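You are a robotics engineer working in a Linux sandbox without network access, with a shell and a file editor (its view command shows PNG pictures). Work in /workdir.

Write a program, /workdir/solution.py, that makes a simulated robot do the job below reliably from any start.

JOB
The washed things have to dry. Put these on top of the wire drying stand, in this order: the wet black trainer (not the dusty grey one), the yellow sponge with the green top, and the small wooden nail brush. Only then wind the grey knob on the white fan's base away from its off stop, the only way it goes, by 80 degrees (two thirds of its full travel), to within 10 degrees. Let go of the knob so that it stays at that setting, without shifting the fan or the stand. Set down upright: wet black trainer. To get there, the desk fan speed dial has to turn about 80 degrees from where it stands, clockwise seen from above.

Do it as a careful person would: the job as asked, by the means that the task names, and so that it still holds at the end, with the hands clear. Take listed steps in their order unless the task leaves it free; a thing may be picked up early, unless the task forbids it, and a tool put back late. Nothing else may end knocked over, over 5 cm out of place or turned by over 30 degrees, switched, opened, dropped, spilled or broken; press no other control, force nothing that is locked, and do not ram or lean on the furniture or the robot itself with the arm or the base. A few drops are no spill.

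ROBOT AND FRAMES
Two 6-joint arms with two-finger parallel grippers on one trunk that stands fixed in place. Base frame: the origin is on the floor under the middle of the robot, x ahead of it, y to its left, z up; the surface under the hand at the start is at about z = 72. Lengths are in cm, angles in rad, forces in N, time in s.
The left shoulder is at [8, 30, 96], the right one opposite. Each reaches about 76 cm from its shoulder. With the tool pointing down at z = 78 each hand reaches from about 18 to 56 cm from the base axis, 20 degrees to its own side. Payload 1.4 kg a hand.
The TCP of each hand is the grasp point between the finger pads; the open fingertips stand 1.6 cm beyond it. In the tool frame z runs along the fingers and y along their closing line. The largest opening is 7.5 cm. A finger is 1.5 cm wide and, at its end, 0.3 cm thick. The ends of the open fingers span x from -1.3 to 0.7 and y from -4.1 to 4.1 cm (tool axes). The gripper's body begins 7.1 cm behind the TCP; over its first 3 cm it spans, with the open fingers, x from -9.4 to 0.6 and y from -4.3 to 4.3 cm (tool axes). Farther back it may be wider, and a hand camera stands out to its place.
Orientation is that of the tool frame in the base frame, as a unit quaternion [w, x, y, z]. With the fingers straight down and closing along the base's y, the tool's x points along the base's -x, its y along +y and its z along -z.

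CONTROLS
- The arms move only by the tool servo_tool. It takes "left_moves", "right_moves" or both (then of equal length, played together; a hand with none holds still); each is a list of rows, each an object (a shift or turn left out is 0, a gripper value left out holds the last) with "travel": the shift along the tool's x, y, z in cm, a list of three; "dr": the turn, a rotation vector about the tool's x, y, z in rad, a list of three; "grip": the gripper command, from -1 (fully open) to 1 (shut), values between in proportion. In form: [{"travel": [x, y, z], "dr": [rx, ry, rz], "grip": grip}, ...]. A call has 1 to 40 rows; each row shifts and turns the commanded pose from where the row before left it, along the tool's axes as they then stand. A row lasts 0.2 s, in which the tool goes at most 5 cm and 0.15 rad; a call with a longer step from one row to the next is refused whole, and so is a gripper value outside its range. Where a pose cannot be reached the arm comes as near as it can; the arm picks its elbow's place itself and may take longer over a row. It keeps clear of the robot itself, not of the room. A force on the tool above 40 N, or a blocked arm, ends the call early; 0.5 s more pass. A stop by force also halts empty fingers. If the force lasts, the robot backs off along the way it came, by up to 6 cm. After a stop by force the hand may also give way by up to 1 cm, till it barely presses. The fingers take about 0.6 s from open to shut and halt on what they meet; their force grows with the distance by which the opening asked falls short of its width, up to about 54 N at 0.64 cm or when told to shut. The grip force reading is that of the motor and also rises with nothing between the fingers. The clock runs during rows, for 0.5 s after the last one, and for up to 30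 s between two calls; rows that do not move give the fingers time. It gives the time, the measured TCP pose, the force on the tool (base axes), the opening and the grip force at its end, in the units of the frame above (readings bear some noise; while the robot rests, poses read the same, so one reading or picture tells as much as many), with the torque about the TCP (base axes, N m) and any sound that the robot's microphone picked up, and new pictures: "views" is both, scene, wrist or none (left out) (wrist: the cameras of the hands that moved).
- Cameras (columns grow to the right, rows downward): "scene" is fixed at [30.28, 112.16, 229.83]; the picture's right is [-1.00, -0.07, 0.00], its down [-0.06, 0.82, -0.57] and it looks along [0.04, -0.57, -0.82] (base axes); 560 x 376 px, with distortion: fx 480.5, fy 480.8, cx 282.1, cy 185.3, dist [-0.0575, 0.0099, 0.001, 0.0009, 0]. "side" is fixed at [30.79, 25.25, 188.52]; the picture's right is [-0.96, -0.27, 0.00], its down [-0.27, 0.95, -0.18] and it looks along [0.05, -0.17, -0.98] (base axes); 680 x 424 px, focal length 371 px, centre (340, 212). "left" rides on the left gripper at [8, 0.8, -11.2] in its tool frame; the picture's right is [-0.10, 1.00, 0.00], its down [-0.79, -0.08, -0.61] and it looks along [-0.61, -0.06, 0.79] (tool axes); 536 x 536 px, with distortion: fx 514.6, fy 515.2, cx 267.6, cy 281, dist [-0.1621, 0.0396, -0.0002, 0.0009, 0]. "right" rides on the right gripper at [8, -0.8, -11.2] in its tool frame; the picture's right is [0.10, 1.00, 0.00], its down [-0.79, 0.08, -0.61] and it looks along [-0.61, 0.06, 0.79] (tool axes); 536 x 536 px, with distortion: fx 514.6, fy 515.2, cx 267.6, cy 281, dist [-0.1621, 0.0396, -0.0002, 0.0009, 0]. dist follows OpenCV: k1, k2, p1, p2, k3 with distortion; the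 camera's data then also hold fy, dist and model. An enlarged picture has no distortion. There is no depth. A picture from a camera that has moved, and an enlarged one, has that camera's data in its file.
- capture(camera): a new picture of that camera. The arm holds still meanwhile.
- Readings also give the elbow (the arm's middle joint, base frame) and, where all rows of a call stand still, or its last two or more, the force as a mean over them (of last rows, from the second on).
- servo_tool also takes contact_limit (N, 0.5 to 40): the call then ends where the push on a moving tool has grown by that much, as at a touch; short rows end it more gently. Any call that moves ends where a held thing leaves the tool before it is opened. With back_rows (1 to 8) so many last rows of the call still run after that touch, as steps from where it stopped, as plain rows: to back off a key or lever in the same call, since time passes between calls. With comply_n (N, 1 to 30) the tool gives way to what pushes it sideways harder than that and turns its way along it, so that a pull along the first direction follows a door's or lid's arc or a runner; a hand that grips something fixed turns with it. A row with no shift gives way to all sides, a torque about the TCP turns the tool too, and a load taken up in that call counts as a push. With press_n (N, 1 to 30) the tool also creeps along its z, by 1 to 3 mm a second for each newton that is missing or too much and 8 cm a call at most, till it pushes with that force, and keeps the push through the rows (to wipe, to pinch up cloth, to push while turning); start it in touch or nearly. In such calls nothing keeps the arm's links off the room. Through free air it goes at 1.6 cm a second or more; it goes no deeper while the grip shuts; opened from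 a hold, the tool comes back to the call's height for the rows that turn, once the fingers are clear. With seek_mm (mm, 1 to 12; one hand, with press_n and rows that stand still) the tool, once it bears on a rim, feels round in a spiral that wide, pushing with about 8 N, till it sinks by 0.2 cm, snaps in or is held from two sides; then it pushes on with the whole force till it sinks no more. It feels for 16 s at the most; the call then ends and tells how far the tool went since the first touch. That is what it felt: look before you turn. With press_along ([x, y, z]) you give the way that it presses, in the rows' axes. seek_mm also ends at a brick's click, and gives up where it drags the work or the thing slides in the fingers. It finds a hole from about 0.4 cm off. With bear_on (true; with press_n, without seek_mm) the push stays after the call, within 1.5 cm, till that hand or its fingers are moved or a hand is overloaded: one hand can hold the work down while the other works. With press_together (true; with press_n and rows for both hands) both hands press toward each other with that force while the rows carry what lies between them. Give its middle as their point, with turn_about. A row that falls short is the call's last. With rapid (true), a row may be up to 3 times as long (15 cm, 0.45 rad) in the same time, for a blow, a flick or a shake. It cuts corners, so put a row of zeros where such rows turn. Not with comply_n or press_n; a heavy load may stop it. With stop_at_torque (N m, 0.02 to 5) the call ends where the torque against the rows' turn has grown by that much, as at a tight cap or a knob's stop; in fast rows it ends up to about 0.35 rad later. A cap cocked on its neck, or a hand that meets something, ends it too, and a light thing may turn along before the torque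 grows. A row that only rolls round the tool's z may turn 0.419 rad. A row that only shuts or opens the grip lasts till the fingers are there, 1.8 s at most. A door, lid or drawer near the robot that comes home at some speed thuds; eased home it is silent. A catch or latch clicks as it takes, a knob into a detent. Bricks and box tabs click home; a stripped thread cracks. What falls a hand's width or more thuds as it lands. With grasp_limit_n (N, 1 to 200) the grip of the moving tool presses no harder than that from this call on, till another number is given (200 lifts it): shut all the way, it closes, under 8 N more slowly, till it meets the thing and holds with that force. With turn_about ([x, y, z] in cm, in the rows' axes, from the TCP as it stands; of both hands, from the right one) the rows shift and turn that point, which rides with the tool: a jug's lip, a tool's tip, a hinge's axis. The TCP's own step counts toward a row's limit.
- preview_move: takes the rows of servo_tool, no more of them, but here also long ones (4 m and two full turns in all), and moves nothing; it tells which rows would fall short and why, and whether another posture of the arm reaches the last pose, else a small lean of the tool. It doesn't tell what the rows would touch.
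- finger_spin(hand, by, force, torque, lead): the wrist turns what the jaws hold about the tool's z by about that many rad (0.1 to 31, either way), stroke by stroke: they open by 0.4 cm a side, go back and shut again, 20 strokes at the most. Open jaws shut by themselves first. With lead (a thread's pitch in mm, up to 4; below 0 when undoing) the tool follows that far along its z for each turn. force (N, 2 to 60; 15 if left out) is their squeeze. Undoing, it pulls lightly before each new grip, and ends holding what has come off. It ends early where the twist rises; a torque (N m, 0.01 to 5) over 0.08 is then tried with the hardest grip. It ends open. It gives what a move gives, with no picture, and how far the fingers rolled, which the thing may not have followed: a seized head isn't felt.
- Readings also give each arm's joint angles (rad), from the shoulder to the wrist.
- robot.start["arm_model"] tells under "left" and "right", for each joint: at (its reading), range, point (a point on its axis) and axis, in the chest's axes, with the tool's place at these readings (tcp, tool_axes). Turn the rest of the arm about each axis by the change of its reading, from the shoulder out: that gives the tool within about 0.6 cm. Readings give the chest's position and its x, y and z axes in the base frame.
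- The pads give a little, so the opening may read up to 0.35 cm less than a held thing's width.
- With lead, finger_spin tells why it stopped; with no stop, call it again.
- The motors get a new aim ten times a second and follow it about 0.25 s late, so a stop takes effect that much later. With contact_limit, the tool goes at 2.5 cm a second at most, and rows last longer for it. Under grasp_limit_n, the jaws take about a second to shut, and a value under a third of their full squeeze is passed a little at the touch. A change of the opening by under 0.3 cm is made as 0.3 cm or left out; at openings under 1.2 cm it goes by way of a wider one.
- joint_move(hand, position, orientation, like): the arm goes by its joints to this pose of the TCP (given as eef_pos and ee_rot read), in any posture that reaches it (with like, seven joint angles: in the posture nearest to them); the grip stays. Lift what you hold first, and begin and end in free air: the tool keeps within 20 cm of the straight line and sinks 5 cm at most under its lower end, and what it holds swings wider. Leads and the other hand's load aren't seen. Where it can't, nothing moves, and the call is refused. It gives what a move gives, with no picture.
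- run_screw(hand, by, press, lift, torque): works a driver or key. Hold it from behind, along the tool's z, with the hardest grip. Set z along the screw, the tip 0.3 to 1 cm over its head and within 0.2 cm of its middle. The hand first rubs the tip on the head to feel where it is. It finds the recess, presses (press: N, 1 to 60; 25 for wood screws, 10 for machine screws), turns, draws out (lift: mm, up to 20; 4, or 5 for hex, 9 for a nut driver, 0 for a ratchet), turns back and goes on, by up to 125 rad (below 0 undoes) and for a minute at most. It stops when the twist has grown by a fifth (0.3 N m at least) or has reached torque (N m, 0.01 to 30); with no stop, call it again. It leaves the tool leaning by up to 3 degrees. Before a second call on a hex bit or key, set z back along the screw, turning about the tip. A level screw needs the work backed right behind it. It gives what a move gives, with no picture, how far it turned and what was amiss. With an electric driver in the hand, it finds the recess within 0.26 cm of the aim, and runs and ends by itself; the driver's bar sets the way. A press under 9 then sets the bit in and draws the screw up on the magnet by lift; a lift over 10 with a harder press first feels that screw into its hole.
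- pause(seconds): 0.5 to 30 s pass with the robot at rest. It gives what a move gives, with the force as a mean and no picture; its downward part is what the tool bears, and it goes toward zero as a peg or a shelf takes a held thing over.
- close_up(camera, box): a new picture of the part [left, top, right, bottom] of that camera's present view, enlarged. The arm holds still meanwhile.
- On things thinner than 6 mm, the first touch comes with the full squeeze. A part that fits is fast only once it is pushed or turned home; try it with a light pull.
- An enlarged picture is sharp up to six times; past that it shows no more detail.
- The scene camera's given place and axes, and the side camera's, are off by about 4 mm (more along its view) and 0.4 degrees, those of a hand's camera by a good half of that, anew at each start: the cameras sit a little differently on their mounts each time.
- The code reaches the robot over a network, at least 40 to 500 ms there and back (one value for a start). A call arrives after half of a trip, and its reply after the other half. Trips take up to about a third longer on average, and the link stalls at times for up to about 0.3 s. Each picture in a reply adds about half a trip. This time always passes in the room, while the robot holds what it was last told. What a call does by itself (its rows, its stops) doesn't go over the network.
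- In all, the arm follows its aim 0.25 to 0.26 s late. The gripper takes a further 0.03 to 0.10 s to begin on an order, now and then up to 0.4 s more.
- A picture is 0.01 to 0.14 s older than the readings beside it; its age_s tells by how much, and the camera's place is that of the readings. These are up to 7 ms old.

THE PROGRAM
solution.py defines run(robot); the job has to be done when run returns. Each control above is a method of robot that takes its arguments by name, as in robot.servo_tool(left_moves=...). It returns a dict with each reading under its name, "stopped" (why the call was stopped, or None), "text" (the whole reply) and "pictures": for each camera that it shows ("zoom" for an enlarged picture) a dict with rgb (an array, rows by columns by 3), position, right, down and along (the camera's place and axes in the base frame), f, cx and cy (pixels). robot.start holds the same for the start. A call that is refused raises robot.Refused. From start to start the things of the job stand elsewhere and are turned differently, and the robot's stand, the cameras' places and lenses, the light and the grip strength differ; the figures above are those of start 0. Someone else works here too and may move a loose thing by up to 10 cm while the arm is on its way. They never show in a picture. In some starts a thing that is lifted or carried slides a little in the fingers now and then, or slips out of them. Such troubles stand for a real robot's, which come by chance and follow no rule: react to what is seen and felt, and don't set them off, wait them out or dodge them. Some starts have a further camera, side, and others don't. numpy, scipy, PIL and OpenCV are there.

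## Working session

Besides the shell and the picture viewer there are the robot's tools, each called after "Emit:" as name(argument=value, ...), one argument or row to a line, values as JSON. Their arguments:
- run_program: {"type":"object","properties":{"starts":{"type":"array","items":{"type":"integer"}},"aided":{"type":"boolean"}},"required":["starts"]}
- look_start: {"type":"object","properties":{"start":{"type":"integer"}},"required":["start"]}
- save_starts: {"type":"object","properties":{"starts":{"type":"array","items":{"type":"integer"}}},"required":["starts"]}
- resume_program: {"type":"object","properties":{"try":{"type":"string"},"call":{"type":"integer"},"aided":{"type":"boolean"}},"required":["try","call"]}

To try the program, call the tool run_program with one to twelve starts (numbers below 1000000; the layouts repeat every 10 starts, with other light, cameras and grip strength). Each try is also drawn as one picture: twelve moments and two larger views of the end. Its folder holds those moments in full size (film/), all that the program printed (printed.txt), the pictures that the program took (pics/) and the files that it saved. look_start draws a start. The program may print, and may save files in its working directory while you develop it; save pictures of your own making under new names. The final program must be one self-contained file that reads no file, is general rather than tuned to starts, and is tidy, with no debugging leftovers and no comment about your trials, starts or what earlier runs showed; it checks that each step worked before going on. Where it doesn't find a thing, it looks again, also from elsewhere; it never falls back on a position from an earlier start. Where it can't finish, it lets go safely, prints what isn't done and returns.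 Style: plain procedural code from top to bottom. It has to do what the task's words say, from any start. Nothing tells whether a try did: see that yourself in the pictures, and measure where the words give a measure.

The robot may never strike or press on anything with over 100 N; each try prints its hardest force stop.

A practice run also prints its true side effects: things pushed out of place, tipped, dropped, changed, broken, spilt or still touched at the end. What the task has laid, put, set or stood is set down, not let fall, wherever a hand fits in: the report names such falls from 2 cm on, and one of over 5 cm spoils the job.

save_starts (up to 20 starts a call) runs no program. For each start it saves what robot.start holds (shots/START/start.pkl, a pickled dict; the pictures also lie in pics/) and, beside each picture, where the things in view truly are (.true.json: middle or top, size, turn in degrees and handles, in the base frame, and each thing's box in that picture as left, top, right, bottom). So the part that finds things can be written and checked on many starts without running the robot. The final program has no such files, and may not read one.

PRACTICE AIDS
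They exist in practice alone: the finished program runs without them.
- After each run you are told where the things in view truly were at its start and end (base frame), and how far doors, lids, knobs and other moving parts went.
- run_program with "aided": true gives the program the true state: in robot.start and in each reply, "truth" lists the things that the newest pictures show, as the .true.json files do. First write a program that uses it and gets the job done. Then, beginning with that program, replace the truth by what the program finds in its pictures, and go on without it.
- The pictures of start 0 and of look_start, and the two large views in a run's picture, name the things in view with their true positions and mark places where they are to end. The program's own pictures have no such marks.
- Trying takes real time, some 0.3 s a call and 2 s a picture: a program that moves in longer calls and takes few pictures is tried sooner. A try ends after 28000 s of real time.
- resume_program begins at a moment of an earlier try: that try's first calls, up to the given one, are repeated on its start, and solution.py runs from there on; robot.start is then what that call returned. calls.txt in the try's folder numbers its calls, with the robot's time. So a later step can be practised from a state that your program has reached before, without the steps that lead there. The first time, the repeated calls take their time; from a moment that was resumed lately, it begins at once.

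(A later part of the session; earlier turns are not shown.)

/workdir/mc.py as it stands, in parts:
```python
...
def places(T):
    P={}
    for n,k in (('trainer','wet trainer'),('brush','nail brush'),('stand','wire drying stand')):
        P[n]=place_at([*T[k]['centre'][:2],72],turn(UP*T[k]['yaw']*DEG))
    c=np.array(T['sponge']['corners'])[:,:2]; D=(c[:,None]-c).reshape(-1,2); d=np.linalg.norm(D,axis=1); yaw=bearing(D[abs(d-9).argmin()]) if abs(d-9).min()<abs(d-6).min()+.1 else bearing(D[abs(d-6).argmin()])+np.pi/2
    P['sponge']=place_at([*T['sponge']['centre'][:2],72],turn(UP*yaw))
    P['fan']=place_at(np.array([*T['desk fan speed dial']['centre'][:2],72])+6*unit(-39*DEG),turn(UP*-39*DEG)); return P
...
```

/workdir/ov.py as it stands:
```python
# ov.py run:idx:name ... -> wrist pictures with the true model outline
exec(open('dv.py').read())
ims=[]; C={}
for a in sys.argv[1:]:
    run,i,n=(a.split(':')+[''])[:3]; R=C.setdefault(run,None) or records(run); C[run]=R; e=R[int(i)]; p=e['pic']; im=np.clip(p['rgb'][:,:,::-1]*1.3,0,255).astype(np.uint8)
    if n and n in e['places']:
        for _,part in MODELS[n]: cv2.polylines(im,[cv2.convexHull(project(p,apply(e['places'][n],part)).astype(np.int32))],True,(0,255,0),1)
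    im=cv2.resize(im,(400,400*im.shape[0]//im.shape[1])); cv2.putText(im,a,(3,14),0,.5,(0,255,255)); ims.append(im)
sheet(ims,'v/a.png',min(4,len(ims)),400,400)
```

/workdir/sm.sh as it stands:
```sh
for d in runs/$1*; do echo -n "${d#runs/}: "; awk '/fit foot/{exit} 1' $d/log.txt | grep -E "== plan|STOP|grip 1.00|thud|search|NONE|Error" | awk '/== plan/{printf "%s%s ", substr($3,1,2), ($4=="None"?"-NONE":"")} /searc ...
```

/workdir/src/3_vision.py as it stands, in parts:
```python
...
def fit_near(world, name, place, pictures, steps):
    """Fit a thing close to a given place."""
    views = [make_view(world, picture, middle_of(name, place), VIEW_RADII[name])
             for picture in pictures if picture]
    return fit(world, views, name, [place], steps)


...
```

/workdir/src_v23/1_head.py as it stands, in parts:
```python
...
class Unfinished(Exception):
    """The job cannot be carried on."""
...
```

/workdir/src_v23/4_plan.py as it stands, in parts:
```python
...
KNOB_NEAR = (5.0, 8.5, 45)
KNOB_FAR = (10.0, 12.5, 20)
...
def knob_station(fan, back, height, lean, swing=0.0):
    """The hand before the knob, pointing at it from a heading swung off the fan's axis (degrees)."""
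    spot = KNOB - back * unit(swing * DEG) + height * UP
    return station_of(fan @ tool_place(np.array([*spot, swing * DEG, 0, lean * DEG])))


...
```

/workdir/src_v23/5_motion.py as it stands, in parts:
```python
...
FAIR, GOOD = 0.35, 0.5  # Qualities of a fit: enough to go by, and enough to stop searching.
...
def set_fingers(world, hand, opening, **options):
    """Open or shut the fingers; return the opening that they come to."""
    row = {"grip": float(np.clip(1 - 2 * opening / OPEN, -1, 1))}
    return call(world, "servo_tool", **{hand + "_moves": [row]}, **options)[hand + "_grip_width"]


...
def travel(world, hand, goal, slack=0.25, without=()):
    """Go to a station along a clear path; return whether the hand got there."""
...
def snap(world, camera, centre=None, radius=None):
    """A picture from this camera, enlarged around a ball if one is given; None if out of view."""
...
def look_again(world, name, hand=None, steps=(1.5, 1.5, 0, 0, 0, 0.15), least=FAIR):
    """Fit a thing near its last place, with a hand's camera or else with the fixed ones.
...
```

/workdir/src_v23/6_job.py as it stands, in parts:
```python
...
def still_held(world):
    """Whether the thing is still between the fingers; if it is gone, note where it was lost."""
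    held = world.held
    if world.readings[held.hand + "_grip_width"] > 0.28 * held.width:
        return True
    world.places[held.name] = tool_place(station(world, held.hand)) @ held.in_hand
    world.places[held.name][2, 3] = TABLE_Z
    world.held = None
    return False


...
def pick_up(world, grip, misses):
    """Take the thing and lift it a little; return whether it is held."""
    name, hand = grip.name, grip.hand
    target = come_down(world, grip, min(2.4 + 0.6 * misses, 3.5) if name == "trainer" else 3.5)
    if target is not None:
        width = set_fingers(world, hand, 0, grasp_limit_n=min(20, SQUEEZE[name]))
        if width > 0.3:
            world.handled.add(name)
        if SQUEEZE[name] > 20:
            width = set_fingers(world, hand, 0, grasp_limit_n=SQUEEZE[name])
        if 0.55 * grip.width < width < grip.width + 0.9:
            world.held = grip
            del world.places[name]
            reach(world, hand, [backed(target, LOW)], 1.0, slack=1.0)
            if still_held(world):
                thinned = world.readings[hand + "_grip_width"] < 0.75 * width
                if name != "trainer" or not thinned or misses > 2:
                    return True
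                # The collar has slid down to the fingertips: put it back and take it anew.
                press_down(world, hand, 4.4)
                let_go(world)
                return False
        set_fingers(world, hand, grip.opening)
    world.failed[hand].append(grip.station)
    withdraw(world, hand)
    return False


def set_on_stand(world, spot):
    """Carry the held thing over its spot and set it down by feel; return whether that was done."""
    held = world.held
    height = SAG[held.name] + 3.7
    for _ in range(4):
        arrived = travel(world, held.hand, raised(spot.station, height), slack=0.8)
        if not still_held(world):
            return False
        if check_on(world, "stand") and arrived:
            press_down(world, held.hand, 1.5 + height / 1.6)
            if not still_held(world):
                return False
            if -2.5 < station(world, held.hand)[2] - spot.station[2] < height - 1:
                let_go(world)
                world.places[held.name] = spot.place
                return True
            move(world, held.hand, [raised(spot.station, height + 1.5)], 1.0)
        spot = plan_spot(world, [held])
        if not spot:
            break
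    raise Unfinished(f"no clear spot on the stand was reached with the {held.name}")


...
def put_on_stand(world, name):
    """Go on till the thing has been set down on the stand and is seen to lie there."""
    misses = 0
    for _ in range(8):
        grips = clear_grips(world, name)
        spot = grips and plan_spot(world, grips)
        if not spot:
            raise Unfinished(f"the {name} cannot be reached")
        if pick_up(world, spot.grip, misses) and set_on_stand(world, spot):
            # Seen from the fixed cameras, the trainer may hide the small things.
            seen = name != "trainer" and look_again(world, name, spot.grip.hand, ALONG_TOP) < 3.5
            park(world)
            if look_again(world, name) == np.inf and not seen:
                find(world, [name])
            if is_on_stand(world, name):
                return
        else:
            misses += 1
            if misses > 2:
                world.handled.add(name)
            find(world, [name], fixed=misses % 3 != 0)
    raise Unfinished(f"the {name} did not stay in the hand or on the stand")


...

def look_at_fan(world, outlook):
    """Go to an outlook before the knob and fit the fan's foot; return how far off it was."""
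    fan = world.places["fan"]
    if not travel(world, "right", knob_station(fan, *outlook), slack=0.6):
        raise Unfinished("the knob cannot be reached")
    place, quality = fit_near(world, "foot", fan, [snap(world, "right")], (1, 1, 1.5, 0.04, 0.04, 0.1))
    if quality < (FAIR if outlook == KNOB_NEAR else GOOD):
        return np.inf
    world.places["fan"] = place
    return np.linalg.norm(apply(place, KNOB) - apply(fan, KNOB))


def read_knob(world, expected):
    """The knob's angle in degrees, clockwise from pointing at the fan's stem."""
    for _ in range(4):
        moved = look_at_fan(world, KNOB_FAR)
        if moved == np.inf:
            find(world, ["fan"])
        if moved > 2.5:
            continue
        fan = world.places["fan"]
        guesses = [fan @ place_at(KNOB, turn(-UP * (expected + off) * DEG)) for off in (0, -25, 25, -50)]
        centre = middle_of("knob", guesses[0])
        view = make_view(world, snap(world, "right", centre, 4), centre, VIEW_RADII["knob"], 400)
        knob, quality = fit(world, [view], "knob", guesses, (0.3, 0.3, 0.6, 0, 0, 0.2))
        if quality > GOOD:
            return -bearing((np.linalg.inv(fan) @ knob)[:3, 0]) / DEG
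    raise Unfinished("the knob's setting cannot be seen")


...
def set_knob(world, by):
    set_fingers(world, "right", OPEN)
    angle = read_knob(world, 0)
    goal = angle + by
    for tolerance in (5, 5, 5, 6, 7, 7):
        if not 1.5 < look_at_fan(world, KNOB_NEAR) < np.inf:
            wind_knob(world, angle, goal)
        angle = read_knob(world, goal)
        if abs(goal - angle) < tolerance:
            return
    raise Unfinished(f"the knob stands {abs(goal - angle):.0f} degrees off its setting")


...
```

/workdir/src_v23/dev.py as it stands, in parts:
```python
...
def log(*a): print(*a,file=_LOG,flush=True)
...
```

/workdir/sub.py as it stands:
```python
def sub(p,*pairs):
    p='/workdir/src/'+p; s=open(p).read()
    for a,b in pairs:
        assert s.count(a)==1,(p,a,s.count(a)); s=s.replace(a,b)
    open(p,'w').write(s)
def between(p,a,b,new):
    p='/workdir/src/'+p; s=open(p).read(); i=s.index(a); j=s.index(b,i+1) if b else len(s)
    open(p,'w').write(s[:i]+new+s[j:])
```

Emit:
run_program(
  starts=[80,83,86,90,91,92,93,94,95,96,97,98],
  aided=true,
)

```text
start 80: the program ran to its end; ended at 333 s after 145 calls; force stops 0; side effects: none; picture: runs/024_start80/film.png
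truly, at the start (base frame, cm): wet trainer middle [39.6, 39.9, 77.5], turned -78.0 degrees; wire drying stand top [57.4, 5.8, 84.8], turned -154.0 degrees; sponge middle [38.1, -32.7, 73.6]; nail brush middle [31.5, 12.0, 73.7], turned 63.0 degrees; desk fan speed dial middle [61.3, -28.2, 76.7], turned to 0.0 degrees (shut 0.0, open 120.0); desk fan vanes middle [63.5, -30.0, 98.5], turned to -0.6 degrees (shut 0.0, open 180.0); desk fan middle [66.7, -32.6, 91.9], turned -129.0 degrees; wire drying stand middle [57.4, 5.8, 78.4], turned -154.0 degrees
truly, at the end (base frame, cm): wet trainer middle [60.5, 9.8, 90.3], turned -29.0 degrees; wire drying stand top [57.4, 5.8, 84.8], turned -153.0 degrees; sponge middle [54.6, -3.0, 86.4]; nail brush middle [46.7, 4.8, 86.5], turned 138.0 degrees; desk fan speed dial middle [61.3, -28.2, 76.7], turned to 79.6 degrees (shut 0.0, open 120.0); desk fan vanes middle [63.5, -30.0, 98.5], turned to 91516.5 degrees (shut 0.0, open 180.0)
truly, parts that move: desk fan speed dial turns from 0 (shut) to 120 (open) degrees: 0 at the start, 0 to 79.6 on the way, 79.6 at the end; desk fan vanes turns from 0 (shut) to 180 (open) degrees: -0.6 at the start, -0.6 to 91516.5 on the way, 91516.5 at the end
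Done: trainer, sponge and brush are on the stand, and the knob is set.

start 83: the program ran to its end; ended at 299 s after 136 calls; force stops 0; side effects: none; picture: runs/024_start83/film.png
truly, at the start (base frame, cm): wet trainer middle [49.3, 30.1, 77.5], turned 180.0 degrees; wire drying stand top [58.8, 0.8, 84.8], turned -180.0 degrees; sponge middle [33.5, -22.6, 73.6]; nail brush middle [28.6, 0.5, 73.7], turned 42.0 degrees; desk fan speed dial middle [61.3, -28.2, 76.7], turned to 0.0 degrees (shut 0.0, open 120.0); desk fan vanes middle [63.5, -30.0, 98.5], turned to -0.6 degrees (shut 0.0, open 180.0); desk fan middle [66.7, -32.6, 91.9], turned -129.0 degrees; wire drying stand middle [58.8, 0.8, 78.4], turned -180.0 degrees
truly, at the end (base frame, cm): wet trainer middle [53.6, 7.2, 90.3], turned 157.0 degrees; wire drying stand top [58.8, 0.8, 84.8], turned -180.0 degrees; sponge middle [50.5, -2.4, 86.4]; nail brush middle [61.1, -5.2, 86.5], turned 32.0 degrees; desk fan speed dial middle [61.3, -28.2, 76.7], turned to 78.8 degrees (shut 0.0, open 120.0); desk fan vanes middle [63.5, -30.0, 98.5], turned to 96766.2 degrees (shut 0.0, open 180.0)
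truly, parts that move: desk fan speed dial turns from 0 (shut) to 120 (open) degrees: 0 at the start, 0 to 78.8 on the way, 78.8 at the end; desk fan vanes turns from 0 (shut) to 180 (open) degrees: -0.6 at the start, -0.6 to 96766.2 on the way, 96766.2 at the end
Done: trainer, sponge and brush are on the stand, and the knob is set.

start 86: the program ran to its end; ended at 374 s after 139 calls; force stops 1, the hardest at 40 N; side effects: none; picture: runs/024_start86/film.png
truly, at the start (base frame, cm): wet trainer middle [53.0, 39.5, 77.5], turned 133.0 degrees; wire drying stand top [49.1, 2.7, 84.8], turned 91.0 degrees; sponge middle [29.5, -24.0, 73.6]; nail brush middle [29.2, 13.4, 73.7], turned -105.0 degrees; desk fan speed dial middle [61.3, -28.2, 76.7], turned to 0.0 degrees (shut 0.0, open 120.0); desk fan vanes middle [63.5, -30.0, 98.5], turned to -0.6 degrees (shut 0.0, open 180.0); desk fan middle [66.7, -32.6, 91.9], turned -129.0 degrees; wire drying stand middle [49.1, 2.7, 78.4], turned 91.0 degrees
truly, at the end (base frame, cm): wet trainer middle [41.0, 3.3, 90.3], turned 89.0 degrees; wire drying stand top [49.1, 2.7, 84.8], turned 91.0 degrees; sponge middle [54.1, -2.5, 86.4]; nail brush middle [50.8, 10.1, 86.5], turned -52.0 degrees; desk fan speed dial middle [61.3, -28.2, 76.7], turned to 79.4 degrees (shut 0.0, open 120.0); desk fan vanes middle [63.5, -30.0, 98.5], turned to 124521.6 degrees (shut 0.0, open 180.0)
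truly, parts that move: desk fan speed dial turns from 0 (shut) to 120 (open) degrees: 0 at the start, 0 to 79.4 on the way, 79.4 at the end; desk fan vanes turns from 0 (shut) to 180 (open) degrees: -0.6 at the start, -0.6 to 124522 on the way, 124522 at the end
Done: trainer, sponge and brush are on the stand, and the knob is set.

start 90: the program ran to its end; ended at 302 s after 136 calls; force stops 0; side effects: none; picture: runs/024_start90/film.png
truly, at the start (base frame, cm): wet trainer middle [39.6, 39.9, 77.5], turned -78.0 degrees; wire drying stand top [57.4, 5.8, 84.8], turned -154.0 degrees; sponge middle [38.1, -32.7, 73.6]; nail brush middle [31.5, 12.0, 73.7], turned 63.0 degrees; desk fan speed dial middle [61.3, -28.2, 76.7], turned to 0.0 degrees (shut 0.0, open 120.0); desk fan vanes middle [63.5, -30.0, 98.5], turned to -0.6 degrees (shut 0.0, open 180.0); desk fan middle [66.7, -32.6, 91.9], turned -129.0 degrees; wire drying stand middle [57.4, 5.8, 78.4], turned -154.0 degrees
truly, at the end (base frame, cm): wet trainer middle [60.7, 8.0, 90.3], turned -36.0 degrees; wire drying stand top [57.4, 5.8, 84.8], turned -153.0 degrees; sponge middle [54.1, -3.0, 86.4]; nail brush middle [45.4, 5.0, 86.5], turned 137.0 degrees; desk fan speed dial middle [61.3, -28.1, 76.7], turned to 78.6 degrees (shut 0.0, open 120.0); desk fan vanes middle [63.5, -30.0, 98.5], turned to 98280.4 degrees (shut 0.0, open 180.0)
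truly, parts that move: desk fan speed dial turns from 0 (shut) to 120 (open) degrees: 0 at the start, 0 to 78.6 on the way, 78.6 at the end; desk fan vanes turns from 0 (shut) to 180 (open) degrees: -0.6 at the start, -0.6 to 98280.4 on the way, 98280.4 at the end
Done: trainer, sponge and brush are on the stand, and the knob is set.

start 91: the program ran to its end; ended at 294 s after 137 calls; force stops 0; side effects: none; picture: runs/024_start91/film.png
truly, at the start (base frame, cm): wet trainer middle [33.0, 32.4, 77.5], turned -66.0 degrees; wire drying stand top [58.2, 3.7, 84.8], turned -93.0 degrees; sponge middle [34.2, -17.0, 73.6]; nail brush middle [38.3, 10.6, 73.7], turned 118.0 degrees; desk fan speed dial middle [61.3, -28.2, 76.7], turned to 0.0 degrees (shut 0.0, open 120.0); desk fan vanes middle [63.5, -30.0, 98.5], turned to -0.6 degrees (shut 0.0, open 180.0); desk fan middle [66.7, -32.6, 91.9], turned -129.0 degrees; wire drying stand middle [58.2, 3.7, 78.4], turned -93.0 degrees
truly, at the end (base frame, cm): wet trainer middle [59.4, 11.5, 90.3], turned -33.0 degrees; wire drying stand top [58.2, 3.7, 84.8], turned -93.0 degrees; sponge middle [54.5, -5.1, 86.4]; nail brush middle [53.0, 5.0, 86.5], turned 152.0 degrees; desk fan speed dial middle [61.3, -28.1, 76.7], turned to 78.8 degrees (shut 0.0, open 120.0); desk fan vanes middle [63.5, -29.9, 98.5], turned to 105094.0 degrees (shut 0.0, open 180.0)
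truly, parts that move: desk fan speed dial turns from 0 (shut) to 120 (open) degrees: 0 at the start, 0 to 78.8 on the way, 78.8 at the end; desk fan vanes turns from 0 (shut) to 180 (open) degrees: -0.6 at the start, -0.6 to 105094 on the way, 105094 at the end
Done: trainer, sponge and brush are on the stand, and the knob is set.

start 92: the program ran to its end; ended at 314 s after 136 calls; force stops 0; side effects: none; picture: runs/024_start92/film.png
truly, at the start (base frame, cm): wet trainer middle [42.0, 41.7, 77.5], turned -95.0 degrees; wire drying stand top [60.4, 4.9, 84.8], turned -96.0 degrees; sponge middle [46.3, -22.0, 73.6]; nail brush middle [35.2, 1.8, 73.7], turned 12.0 degrees; desk fan speed dial middle [66.3, -28.2, 76.7], turned to 0.0 degrees (shut 0.0, open 120.0); desk fan vanes middle [68.5, -30.0, 98.5], turned to -0.6 degrees (shut 0.0, open 180.0); desk fan middle [71.7, -32.6, 91.9], turned -129.0 degrees; wire drying stand middle [60.4, 4.9, 78.4], turned -96.0 degrees
truly, at the end (base frame, cm): wet trainer middle [61.8, 11.2, 90.3], turned -40.0 degrees; wire drying stand top [60.4, 4.9, 84.8], turned -96.0 degrees; sponge middle [68.5, -4.4, 86.4]; nail brush middle [54.3, -2.5, 86.5], turned 33.0 degrees; desk fan speed dial middle [66.3, -28.1, 76.7], turned to 78.5 degrees (shut 0.0, open 120.0)
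truly, parts that move: desk fan speed dial turns from 0 (shut) to 120 (open) degrees: 0 at the start, 0 to 78.6 on the way, 78.5 at the end; desk fan vanes turns from 0 (shut) to 180 (open) degrees: -0.6 at the start, -0.6 to 68088.1 on the way, 68088.1 at the end
Done: trainer, sponge and brush are on the stand, and the knob is set.

start 93: the program ran to its end; ended at 333 s after 160 calls; force stops 0; side effects: none; picture: runs/024_start93/film.png
truly, at the start (base frame, cm): wet trainer middle [49.3, 30.1, 77.5], turned 180.0 degrees; wire drying stand top [58.8, 0.8, 84.8], turned -180.0 degrees; sponge middle [33.5, -22.6, 73.6]; nail brush middle [28.6, 0.5, 73.7], turned 42.0 degrees; desk fan speed dial middle [61.3, -28.2, 76.7], turned to 0.0 degrees (shut 0.0, open 120.0); desk fan vanes middle [63.5, -30.0, 98.5], turned to -0.6 degrees (shut 0.0, open 180.0); desk fan middle [66.7, -32.6, 91.9], turned -129.0 degrees; wire drying stand middle [58.8, 0.8, 78.4], turned -180.0 degrees
truly, at the end (base frame, cm): wet trainer middle [53.5, 7.0, 90.3], turned 155.0 degrees; wire drying stand top [58.8, 0.8, 84.8], turned -180.0 degrees; sponge middle [63.3, -6.6, 86.4]; nail brush middle [49.0, -6.9, 86.5], turned 59.0 degrees; desk fan speed dial middle [61.3, -28.2, 76.7], turned to 84.6 degrees (shut 0.0, open 120.0); desk fan vanes middle [63.5, -30.0, 98.5], turned to 207285.4 degrees (shut 0.0, open 180.0)
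truly, parts that move: desk fan speed dial turns from 0 (shut) to 120 (open) degrees: 0 at the start, 0 to 84.6 on the way, 84.6 at the end; desk fan vanes turns from 0 (shut) to 180 (open) degrees: -0.6 at the start, -0.6 to 207285 on the way, 207285 at the end
Done: trainer, sponge and brush are on the stand, and the knob is set.

start 94: the program ran to its end; ended at 375 s after 155 calls; force stops 1, the hardest at 40 N; side effects: sponge tipped; picture: runs/024_start94/film.png
truly, at the start (base frame, cm): wet trainer middle [32.7, 36.1, 77.5], turned 26.0 degrees; wire drying stand top [53.4, -0.4, 84.8], turned 166.0 degrees; sponge middle [29.0, -14.1, 73.6]; nail brush middle [27.9, 9.2, 73.7], turned -127.0 degrees; desk fan speed dial middle [56.3, -33.2, 76.7], turned to 0.0 degrees (shut 0.0, open 120.0); desk fan vanes middle [58.5, -35.0, 98.5], turned to -0.6 degrees (shut 0.0, open 180.0); desk fan middle [61.7, -37.6, 91.9], turned -129.0 degrees; wire drying stand middle [53.4, -0.4, 78.4], turned 166.0 degrees; desk fan cord middle [76.3, -47.8, 73.2]
truly, at the end (base frame, cm): wet trainer middle [52.0, 7.2, 90.3], turned -29.0 degrees; wire drying stand top [53.4, -0.4, 84.8], turned 166.0 degrees; sponge middle [59.3, -8.6, 88.1]; nail brush middle [44.4, -2.4, 86.5], turned -55.0 degrees; desk fan speed dial middle [56.3, -33.2, 76.7], turned to 80.1 degrees (shut 0.0, open 120.0); desk fan vanes middle [58.5, -35.0, 98.5], turned to 111982.6 degrees (shut 0.0, open 180.0); desk fan middle [61.7, -37.6, 91.9], turned -129.0 degrees
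truly, parts that move: desk fan speed dial turns from 0 (shut) to 120 (open) degrees: 0 at the start, 0 to 80.1 on the way, 80.1 at the end; desk fan vanes turns from 0 (shut) to 180 (open) degrees: -0.6 at the start, -0.6 to 111983 on the way, 111983 at the end
Done: trainer, sponge and brush are on the stand, and the knob is set.

start 95: the program ran to its end; ended at 297 s after 137 calls; force stops 0; side effects: none; picture: runs/024_start95/film.png
truly, at the start (base frame, cm): wet trainer middle [51.5, 33.1, 77.5], turned -178.0 degrees; wire drying stand top [53.1, 4.3, 84.8], turned -80.0 degrees; sponge middle [38.5, -26.2, 73.6]; nail brush middle [29.2, 6.0, 73.7], turned 65.0 degrees; desk fan speed dial middle [61.3, -28.2, 76.7], turned to 0.0 degrees (shut 0.0, open 120.0); desk fan vanes middle [63.5, -30.0, 98.5], turned to -0.6 degrees (shut 0.0, open 180.0); desk fan middle [66.7, -32.6, 91.9], turned -129.0 degrees; wire drying stand middle [53.1, 4.3, 78.4], turned -80.0 degrees
truly, at the end (base frame, cm): wet trainer middle [52.4, 9.8, 90.3], turned 168.0 degrees; wire drying stand top [53.1, 4.3, 84.8], turned -80.0 degrees; sponge middle [60.7, -3.4, 86.4]; nail brush middle [48.0, -3.5, 86.5], turned -35.0 degrees; desk fan speed dial middle [61.3, -28.2, 76.7], turned to 78.6 degrees (shut 0.0, open 120.0); desk fan vanes middle [63.5, -30.0, 98.5], turned to 101258.3 degrees (shut 0.0, open 180.0)
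truly, parts that move: desk fan speed dial turns from 0 (shut) to 120 (open) degrees: 0 at the start, 0 to 78.6 on the way, 78.6 at the end; desk fan vanes turns from 0 (shut) to 180 (open) degrees: -0.6 at the start, -0.6 to 101258 on the way, 101258 at the end
Done: trainer, sponge and brush are on the stand, and the knob is set.

start 96: the program ran to its end; ended at 366 s after 136 calls; force stops 0; side effects: none; picture: runs/024_start96/film.png
truly, at the start (base frame, cm): wet trainer middle [53.0, 39.5, 77.5], turned 133.0 degrees; wire drying stand top [49.1, 2.7, 84.8], turned 91.0 degrees; sponge middle [29.5, -24.0, 73.6]; nail brush middle [29.2, 13.4, 73.7], turned -105.0 degrees; desk fan speed dial middle [61.3, -28.2, 76.7], turned to 0.0 degrees (shut 0.0, open 120.0); desk fan vanes middle [63.5, -30.0, 98.5], turned to -0.6 degrees (shut 0.0, open 180.0); desk fan middle [66.7, -32.6, 91.9], turned -129.0 degrees; wire drying stand middle [49.1, 2.7, 78.4], turned 91.0 degrees
truly, at the end (base frame, cm): wet trainer middle [49.8, 10.0, 90.3], turned -152.0 degrees; wire drying stand top [49.1, 2.7, 84.8], turned 91.0 degrees; sponge middle [54.7, -3.5, 86.4]; nail brush middle [41.8, -5.3, 86.5], turned -82.0 degrees; desk fan speed dial middle [61.3, -28.2, 76.7], turned to 79.1 degrees (shut 0.0, open 120.0); desk fan vanes middle [63.5, -30.0, 98.5], turned to 115186.9 degrees (shut 0.0, open 180.0); wire drying stand middle [49.1, 2.7, 78.4], turned 91.0 degrees
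truly, parts that move: desk fan speed dial turns from 0 (shut) to 120 (open) degrees: 0 at the start, 0 to 79.1 on the way, 79.1 at the end; desk fan vanes turns from 0 (shut) to 180 (open) degrees: -0.6 at the start, -0.6 to 115187 on the way, 115187 at the end
Done: trainer, sponge and brush are on the stand, and the knob is set.

start 97: the program ran to its end; ended at 325 s after 138 calls; force stops 0; side effects: none; picture: runs/024_start97/film.png
truly, at the start (base frame, cm): wet trainer middle [43.2, 36.4, 77.5], turned 170.0 degrees; wire drying stand top [58.0, 5.5, 84.8], turned 83.0 degrees; sponge middle [44.2, -23.5, 73.6]; nail brush middle [36.4, 16.0, 73.7], turned 152.0 degrees; desk fan speed dial middle [66.3, -28.2, 76.7], turned to 0.0 degrees (shut 0.0, open 120.0); desk fan vanes middle [68.5, -30.0, 98.5], turned to -0.6 degrees (shut 0.0, open 180.0); wire drying stand middle [58.0, 5.5, 78.4], turned 83.0 degrees; desk fan middle [71.7, -32.6, 91.9], turned -129.0 degrees
truly, at the end (base frame, cm): wet trainer middle [55.9, 13.6, 90.3], turned 150.0 degrees; wire drying stand top [58.0, 5.5, 84.8], turned 83.0 degrees; sponge middle [61.3, -1.8, 86.4]; nail brush middle [52.5, 3.3, 86.5], turned -156.0 degrees; desk fan speed dial middle [66.3, -28.1, 76.7], turned to 78.3 degrees (shut 0.0, open 120.0)
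truly, parts that move: desk fan speed dial turns from 0 (shut) to 120 (open) degrees: 0 at the start, 0 to 78.3 on the way, 78.3 at the end; desk fan vanes turns from 0 (shut) to 180 (open) degrees: -0.6 at the start, -0.6 to 68088.1 on the way, 68088.1 at the end
Done: trainer, sponge and brush are on the stand, and the knob is set.

start 98: the program ran to its end; ended at 358 s after 139 calls; force stops 0; side effects: sponge tipped; sponge on the floor; sponge was dropped, not set down; picture: runs/024_start98/film.png
truly, at the start (base frame, cm): wet trainer middle [36.9, 36.9, 77.5], turned 47.0 degrees; wire drying stand top [49.9, 3.6, 84.8], turned 176.0 degrees; sponge middle [30.0, -29.0, 73.6]; nail brush middle [24.9, 5.3, 73.7], turned 91.0 degrees; desk fan speed dial middle [56.3, -28.2, 76.7], turned to 0.0 degrees (shut 0.0, open 120.0); wire drying stand middle [49.9, 3.6, 78.4], turned 176.0 degrees; desk fan vanes middle [58.5, -30.0, 98.5], turned to -0.6 degrees (shut 0.0, open 180.0); desk fan middle [61.7, -32.6, 91.9], turned -129.0 degrees
truly, at the end (base frame, cm): wet trainer middle [51.7, 9.6, 90.3], turned -15.0 degrees; wire drying stand top [49.9, 3.6, 84.8], turned 177.0 degrees; nail brush middle [53.6, -5.5, 86.5], turned 41.0 degrees; desk fan speed dial middle [56.3, -28.2, 76.7], turned to 78.4 degrees (shut 0.0, open 120.0); desk fan vanes middle [58.5, -30.0, 98.5], turned to 106078.2 degrees (shut 0.0, open 180.0); desk fan middle [61.7, -32.6, 91.9], turned -129.0 degrees
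truly, parts that move: desk fan speed dial turns from 0 (shut) to 120 (open) degrees: 0 at the start, 0 to 78.4 on the way, 78.4 at the end; desk fan vanes turns from 0 (shut) to 180 (open) degrees: -0.6 at the start, -0.6 to 106078 on the way, 106078 at the end
Done: trainer, sponge and brush are on the stand, and the knob is set.
```

```bash
cd /workdir && python3 - <<'E'
from sub import *
sub('6_job.py',
('''    if world.readings[held.hand + "_grip_width"] > 0.28 * held.width:
        return True
''','''    if world.readings[held.hand + "_grip_width"] > 0.6 * held.width or set_fingers(world, held.hand, 0) > 0.25:
        return True
'''),
('''                thinned = world.readings[hand + "_grip_width"] < 0.75 * width
                if name != "trainer" or not thinned or misses > 2:
                    return True
                # The collar has slid down to the fingertips: put it back and take it anew.
''','''                if world.readings[hand + "_grip_width"] > 0.75 * width or misses > 2:
                    return True
                # It has slid down to the fingertips: put it back and take it anew.
'''),
('''        if not spot:
            raise Unfinished(f"the {name} cannot be reached")
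        if pick_up(world, spot.grip, misses) and set_on_stand(world, spot):
''','''        if spot and pick_up(world, spot.grip, misses) and set_on_stand(world, spot):
'''),
('''            if look_again(world, name) == np.inf and not seen:
''','''            if look_again(world, name, least=0.22) == np.inf and not seen:
'''),
('''    raise Unfinished(f"the {name} did not stay in the hand or on the stand")
''','''    raise Unfinished(f"the {name} could not be taken, or did not stay on the stand")
'''),
('''def look_at_fan(world, outlook):
    """Go to an outlook before the knob and fit the fan's foot; return how far off it was."""
    fan = world.places["fan"]
    if not travel(world, "right", knob_station(fan, *outlook), slack=0.6):
        raise Unfinished("the knob cannot be reached")
    place, quality = fit_near(world, "foot", fan, [snap(world, "right")], (1, 1, 1.5, 0.04, 0.04, 0.1))
    if quality < (FAIR if outlook == KNOB_NEAR else GOOD):
        return np.inf
''','''def face_knob(world, outlook):
    """Go to an outlook before the knob; return whether the hand got there."""
    return any(travel(world, "right", knob_station(world.places["fan"], *outlook, swing), slack=0.6)
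               for swing in (0, 10, -10))


def look_at_fan(world, least):
    """Fit the fan's foot with the right hand's camera; return how far off it was, if it is seen."""
    fan = world.places["fan"]
    place, quality = fit_near(world, "foot", fan, [snap(world, "right")], (1, 1, 1.5, 0.04, 0.04, 0.1))
    if quality < least:
        return np.inf
'''),
('''        moved = look_at_fan(world, KNOB_FAR)
''','''        moved = look_at_fan(world, GOOD) if face_knob(world, KNOB_FAR) else np.inf
'''),
('''        if not 1.5 < look_at_fan(world, KNOB_NEAR) < np.inf:
''','''        if face_knob(world, KNOB_NEAR) and not 1.5 < look_at_fan(world, FAIR) < np.inf:
'''))
E
./sm.sh 024; cat > ph.sh <<'E'
#!/bin/bash
# ph.sh RUN from-regex to-regex [max]
awk "/$2/{p=1} p" /workdir/runs/$1/log.txt | awk "NR>1&&/$3/{exit} 1" | grep -v '^   path [0-9]' | cut -c1-150 | sed 's/  */ /g; s/up \[-*0. -*0.\] //; s/ tilt None//; s/array//g' | head -${4:-80}
E
chmod +x ph.sh; ./ph.sh 024_start98 '== plan sponge' '== plan brush'
```

```text
024_start80: sf.92 ss.82 st.78 ss.81 sb.90 tr st.76 tr (0.72) (0.72) sp (4.64) br (3.69) (3.69) |-1.0/0.0|76.3/79.6
024_start83: sf.73 ss.84 st.70 ss.70 sb.56 tr (0.72) (0.72) sp (4.83) br (3.57) (3.57) |-1.2/0.0|76.3/78.8
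024_start86: sf.79 ss.76 st.71 ss.55 sb.60 tr (0.88) (0.88) st.41 st.54 sp (4.96) br STOP STOP (3.72) (3.72) |-1.3/0.0|79.2/79.4
024_start90: sf.85 ss.84 st.67 ss.82 sb.75 tr (0.92) (0.81) sp (4.46) br STOP (3.75) (3.73) |-1.1/0.0|77.9/78.6
024_start91: sf.84 ss.83 st.58 ss.76 sb.77 tr (0.92) (0.78) sp (4.69) br (3.57) (3.57) |-1.0/0.0|76.1/78.8
024_start92: sf.82 ss.82 st.64 ss.75 sb.61 tr (1.38) (0.86) sp (4.35) br (3.58) (3.55) |-0.1/0.0|78.6/78.5
024_start93: sf.84 ss.84 st.73 ss.65 sb.55 tr (0.72) (0.72) sp (4.64) br (3.57) (3.57) |0.8/0.0|75.2/78.5|80.8/84.6
024_start94: sf.81 ss.87 st.60 ss.72 sb.61 tr (1.08) (0.95) sp (4.46) ss.76 br (3.58) (3.56) |-0.8/0.0|-3.2/0.0|78.1/80.1
024_start95: sf.76 ss.83 st.73 ss.68 sb.66 tr (0.6) (0.58) sp (5.19) br (3.55) (3.55) |-0.9/0.0|77.2/78.6
024_start96: sf.90 ss.86 st.70 ss.69 sb.76 tr (0.94) (0.92) sp (4.94) br (3.76) (3.74) |-0.7/0.0|77.9/79.1
024_start97: sf.83 ss.79 st.67 ss.77 sb.75 tr (0.67) (0.67) tr sp (4.5) br (3.55) (3.55) |-0.4/0.0|77.4/78.3
024_start98: sf.79 ss.80 st.56 ss.66 sb.81 tr (0.84) (0.82) sp (4.59) br (3.37) (3.35) ss.00 |-0.0/0.0|77.5/78.4
== plan sponge ('right', '29.9 -29.5 74.3 38.7 0.0 14.0', '4.1', '->', '42.0 -2.2 87.1 -22.8 0.0 14.0', '14.8')
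 126.3 r n1 grip -1.00 21.3 -32.9 99.7 -10.1 -0.2 15.0 w 7.5 F [0 0 0] 
 129.9 r n8 28.9 -30.3 83.5 38.2 -0.3 14.2 w 7.5 F [ 0 -1 2] 
 fit sponge #10 q 0.85 moved 1.7 err [-1.6 -0.6 0.7 -3.2]
 132.4 r n3 28.0 -29.8 80.8 38.7 0.1 14.4 w 7.5 F [ 2 -1 1] 
 133.6 r n1 28.0 -29.5 80.0 38.4 0.7 13.5 w 7.5 F [-2 -2 2] 
 fit sponge #11 q 0.78 moved 0.7 err [-1.1 -0.3 0.7 -3.8]
 135.7 r n1 grip -1.00 28.0 -29.5 80.0 38.4 0.8 13.5 w 7.5 F [-2 -1 0] 
 137.1 r n2 28.8 -29.3 79.4 37.7 0.0 13.8 w 7.5 F [-5 0 2] 
 138.3 r n1 29.2 -29.3 78.7 37.4 -0.1 14.3 w 7.5 F [ 1 -1 2] 
 139.5 r n1 29.2 -29.4 78.3 37.4 -0.4 14.1 w 7.5 F [2 1 2] 
 141.2 r n3 29.0 -29.2 76.7 37.7 -0.2 14.1 w 7.5 F [0 0 3] 
 142.7 r n2 28.8 -29.3 75.2 37.5 -0.1 14.0 w 7.5 F [-1 1 2] 
 143.9 r n1 28.7 -29.3 75.0 37.6 0.2 13.7 w 7.5 F [-3 0 2] 
 fit sponge #12 q 0.62 moved 0.2 err [-0.9 -0.4 0.7 -3.3]
 truth sponge [29.8, -28.6, 73.6] 
 148.0 r n1 grip 1.00 28.9 -29.2 75.0 37.6 0.3 13.7 w 4.59 F [ 1 -1 0] 
 truth sponge [29.4, -28.6, 78.1] 
 150.8 r n6 28.5 -29.3 79.9 37.6 0.4 13.5 w 3.77 F [-1 1 -2] 
 truth sponge [42.5, -2.0, 90.7] 
 156.0 r n18 42.0 -2.2 92.6 -22.5 0.6 14.1 w 3.77 F [-6 -5 -2] 
 truth sponge [42.7, -1.8, 90.1] 
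 157.2 r n1 42.2 -2.1 92.0 -22.9 0.3 14.5 w 3.77 F [-3 -2 1] 
 fit stand #14 q 0.82 moved 0.3 err [-0.3 -0.2 0. 0.7] tilt 0
 truth sponge [42.7, -1.8, 86.5] 
 164.6 r n22 PRESS 42.2 -2.0 88.0 -22.9 0.6 14.6 w 3.78 F [0 1 4] 
 truth sponge [42.7, -1.7, 86.4] 
 166.0 r n1 grip -1.00 42.2 -2.1 87.5 -23.0 0.5 14.6 w 7.48 F [3 2 2] 
 truth sponge [41.8, -0.6, 90.6] 
 168.6 r n8 40.7 -1.8 94.3 -22.8 -1.3 13.4 w 7.48 F [ 0 0 -2] 
 fit sponge #15 q 0.41 up [ 0. -0.] moved 1.9 err [ 1.8 -1.8 -4.2 -7.4]
 truth sponge [22.9, -32.0, 96.6] 
 173.6 r n13 21.4 -32.7 100.2 -10.5 0.6 16.3 w 7.48 F [2 2 2] 
 truth sponge [22.7, -32.1, 96.8] 
 fit sponge #17 q -0.12 up [ 0. -0.] moved 9.4 err [ 14.1 28.6 -10.4 13.6]
```

```bash
cd /workdir && ./ph.sh 024_start94 '== plan sponge' '== plan brush'; grep -B4 -A3 STOP runs/024_start86/log.txt | cut -c1-170 | sed 's/  */ /g'
```

```text
== plan sponge ('right', '29.1 -17.2 74.3 102.9 0.0 35.0', '2.7', '->', '55.7 -7.4 87.1 -17.8 0.0 35.0', '13.7')
 117.3 r n1 grip -1.00 21.0 -33.2 100.0 -10.2 -0.0 15.1 w 7.5 F [0 0 0] 
 122.9 r n18 29.7 -20.6 82.8 102.7 -0.2 34.7 w 7.5 F [-6 -1 0] 
 fit sponge #10 q 0.80 moved 1.9 err [0.5 0.7 0.6 3.7]
 125.2 r n5 30.4 -17.0 80.8 108.4 0.1 35.2 w 7.5 F [-4 -3 2] 
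 126.4 r n2 30.8 -16.1 80.2 108.0 -0.4 35.1 w 7.5 F [-1 -1 3] 
 fit sponge #11 q 0.80 moved 0.3 err [0.6 0.6 0.6 5.2]
 127.9 r n1 grip -1.00 30.8 -16.1 80.2 108.0 -0.4 35.1 w 7.5 F [0 0 2] 
 129.1 r n2 30.5 -16.2 79.3 108.9 0.3 35.1 w 7.5 F [ 0 -1 1] 
 130.3 r n1 30.6 -16.3 78.7 109.7 0.0 35.0 w 7.5 F [-3 0 2] 
 131.3 r n1 30.8 -16.3 78.0 109.6 -0.1 35.2 w 7.5 F [-1 0 2] 
 132.7 r n2 30.6 -16.3 76.6 109.5 -0.1 35.1 w 7.5 F [0 0 3] 
 truth sponge [28.6, -14.3, 74.2] 
 134.0 r n2 30.2 -16.5 75.3 109.3 0.6 35.1 w 7.5 F [0 0 2] 
 truth sponge [28.3, -14.4, 74.6] 
 135.0 r n1 30.1 -16.5 74.8 109.1 1.2 35.0 w 7.5 F [0 0 2] 
 fit sponge #12 q 0.14 moved 1.3 err [ 0. 1. -0.4 4.4]
 truth sponge [28.4, -14.3, 74.5] 
 138.7 r n1 grip 1.00 29.7 -16.6 74.7 108.7 2.1 35.1 w 4.46 F [-3 -1 3] 
 truth sponge [29.4, -14.1, 77.9] 
 140.8 r n6 31.3 -16.2 79.7 109.7 -1.9 34.8 w 2.81 F [-2 -1 -1] 
 truth sponge [59.4, -8.5, 90.8] 
 149.1 r n32 55.9 -7.6 92.6 -17.5 0.7 35.6 w 2.6 F [-11 -8 -3] 
 truth sponge [59.3, -8.4, 89.9] 
 150.1 r n1 55.8 -7.3 91.7 -17.9 -0.2 34.7 w 2.6 F [-9 -6 -3] 
 fit stand #14 q 0.77 moved 0.3 err [-0.6 -0.2 0. -0.1] tilt 0
 truth sponge [59.7, -8.1, 87.8] 
 156.7 r n22 PRESS 56.3 -7.1 89.2 -17.9 0.7 36.4 w 2.6 F [5 3 4] 
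 truth sponge [59.3, -8.6, 88.1] 
 158.0 r n1 grip -1.00 56.0 -7.2 88.8 -17.9 0.2 35.7 w 7.48 F [ 0 -1 1] 
 160.8 r n10 52.6 -6.2 95.9 -17.7 -0.8 34.5 w 7.48 F [6 2 1] 
 fit sponge #15 q -0.02 moved 1.9 err [ 0.8 -0. -1.7 -12.5]
 166.2 r n15 20.7 -32.7 100.5 -10.4 -0.0 16.1 w 7.48 F [2 3 2] 
 fit sponge #17 q 0.20 moved 1.4 err [ 0.2 0.5 -1.7 -1.4]
 search sponge #19 q 0.76 (([ 59.3, -10.6, 87.8]), ([0.2, 1. , 0. ])) err [-0. -2. 1.3 -0.7]
 233.1 l n2 28.2 12.6 78.5 -106.4 14.9 27.7 w 6.16 F [-3 2 1] 
 234.1 l n1 28.6 12.3 77.9 -106.2 15.6 27.9 w 6.16 F [0 1 3] 
 235.3 l n2 28.6 12.3 77.0 -106.4 15.1 28.1 w 6.16 F [-5 1 2] 
 236.6 l n2 28.6 12.5 75.5 -106.5 14.4 27.9 w 6.16 F [-3 0 2] 
 238.1 l n2 29.1 12.3 74.6 -106.8 14.6 27.8 w 6.16 F [ 0 -1 1] STOP stopped in row 2 (left hand): the force on the tool passed its limit at 40 
 239.4 l n1 29.0 12.2 74.6 -106.3 14.2 28.2 w 6.16 F [0 0 1] STOP stopped in row 1 (left hand): the force on the tool changed by as much as w 
 fit brush #25 q 0.72 up [0. 0.] moved 0.2 err [-0. -1.3 -0.3 -1.5] tilt 0
 truth nail brush [29.3, 13.4, 73.7] -105.0 0 
 242.1 l n1 grip 1.00 29.0 12.3 74.6 -106.5 14.3 27.9 w 3.72 F [-1 0 1] 
```

```bash
cd /workdir && python3 ov.py 024_start98:12:sponge 024_start98:15:sponge 024_start98:17 024_start98:16 024_start94:11:sponge 024_start94:12:sponge 024_start94:15 024_start94:17; ./ph.sh 024_start98 'fit sponge #17' 'READ' | grep -E "sponge|grip|fit|thud" | head -20
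```

```text
 fit sponge #17 q -0.12 up [ 0. -0.] moved 9.4 err [ 14.1 28.6 -10.4 13.6]
 truth sponge [22.8, -32.1, 96.7] 
 181.4 r n1 grip -1.00 21.4 -32.7 100.2 -10.4 0.4 16.3 w 7.48 F [0 1 1] 
 truth sponge [23.4, 3.0, 80.4] 
 truth sponge [48.2, -7.0, 5.2] 
 truth sponge [62.7, -5.8, 2.0] 
 fit brush #18 q 0.93 moved 1.6 err [-0.6 -0.2 -1.3 -2.5] tilt 0
 truth sponge [62.9, -6.0, 1.6] 
 fit brush #19 q 0.58 moved 1.7 err [-0.7 3.5 -1.3 0.8] tilt 0
 195.3 r n1 grip -0.65 24.4 5.3 78.9 88.6 -0.1 35.5 w 6.18 F [-2 -4 2] 
 fit brush #20 q 0.15 moved 1.3 err [-0.2 2.3 -1.3 0.8] tilt 0
 208.0 r n1 grip 1.00 24.2 3.8 73.8 90.9 -0.4 35.7 w 3.37 F [-2 -2 3] 
 209.7 r n1 grip 1.00 24.2 3.8 73.8 91.0 -0.5 35.7 w 3.35 F [0 0 2] 
 fit stand #22 q 0.80 moved 0.3 err [-0.3 -0.2 0. -0.3] tilt 0
 230.4 r n1 grip -0.36 57.4 -3.0 86.4 37.1 0.0 36.2 w 5.05 F [-1 0 2] 
 fit brush #23 q 0.24 moved 1.7 err [ 1.9 1.7 0. -2.4] tilt 0
 fit brush #25 q 0.74 moved 4.5 err [-0.1 -0.3 0. -0.1] tilt 0
 fit trainer #27 q 0.64 moved 0.2 err [-1.1 -0.5 0. 1.9] tilt 0
 fit sponge #29 q -0.04 up [ 0. -0.] moved 11.5 err [-9.4 1.1 84.8 53.5]
 search sponge #31 q 0.00 False 
```

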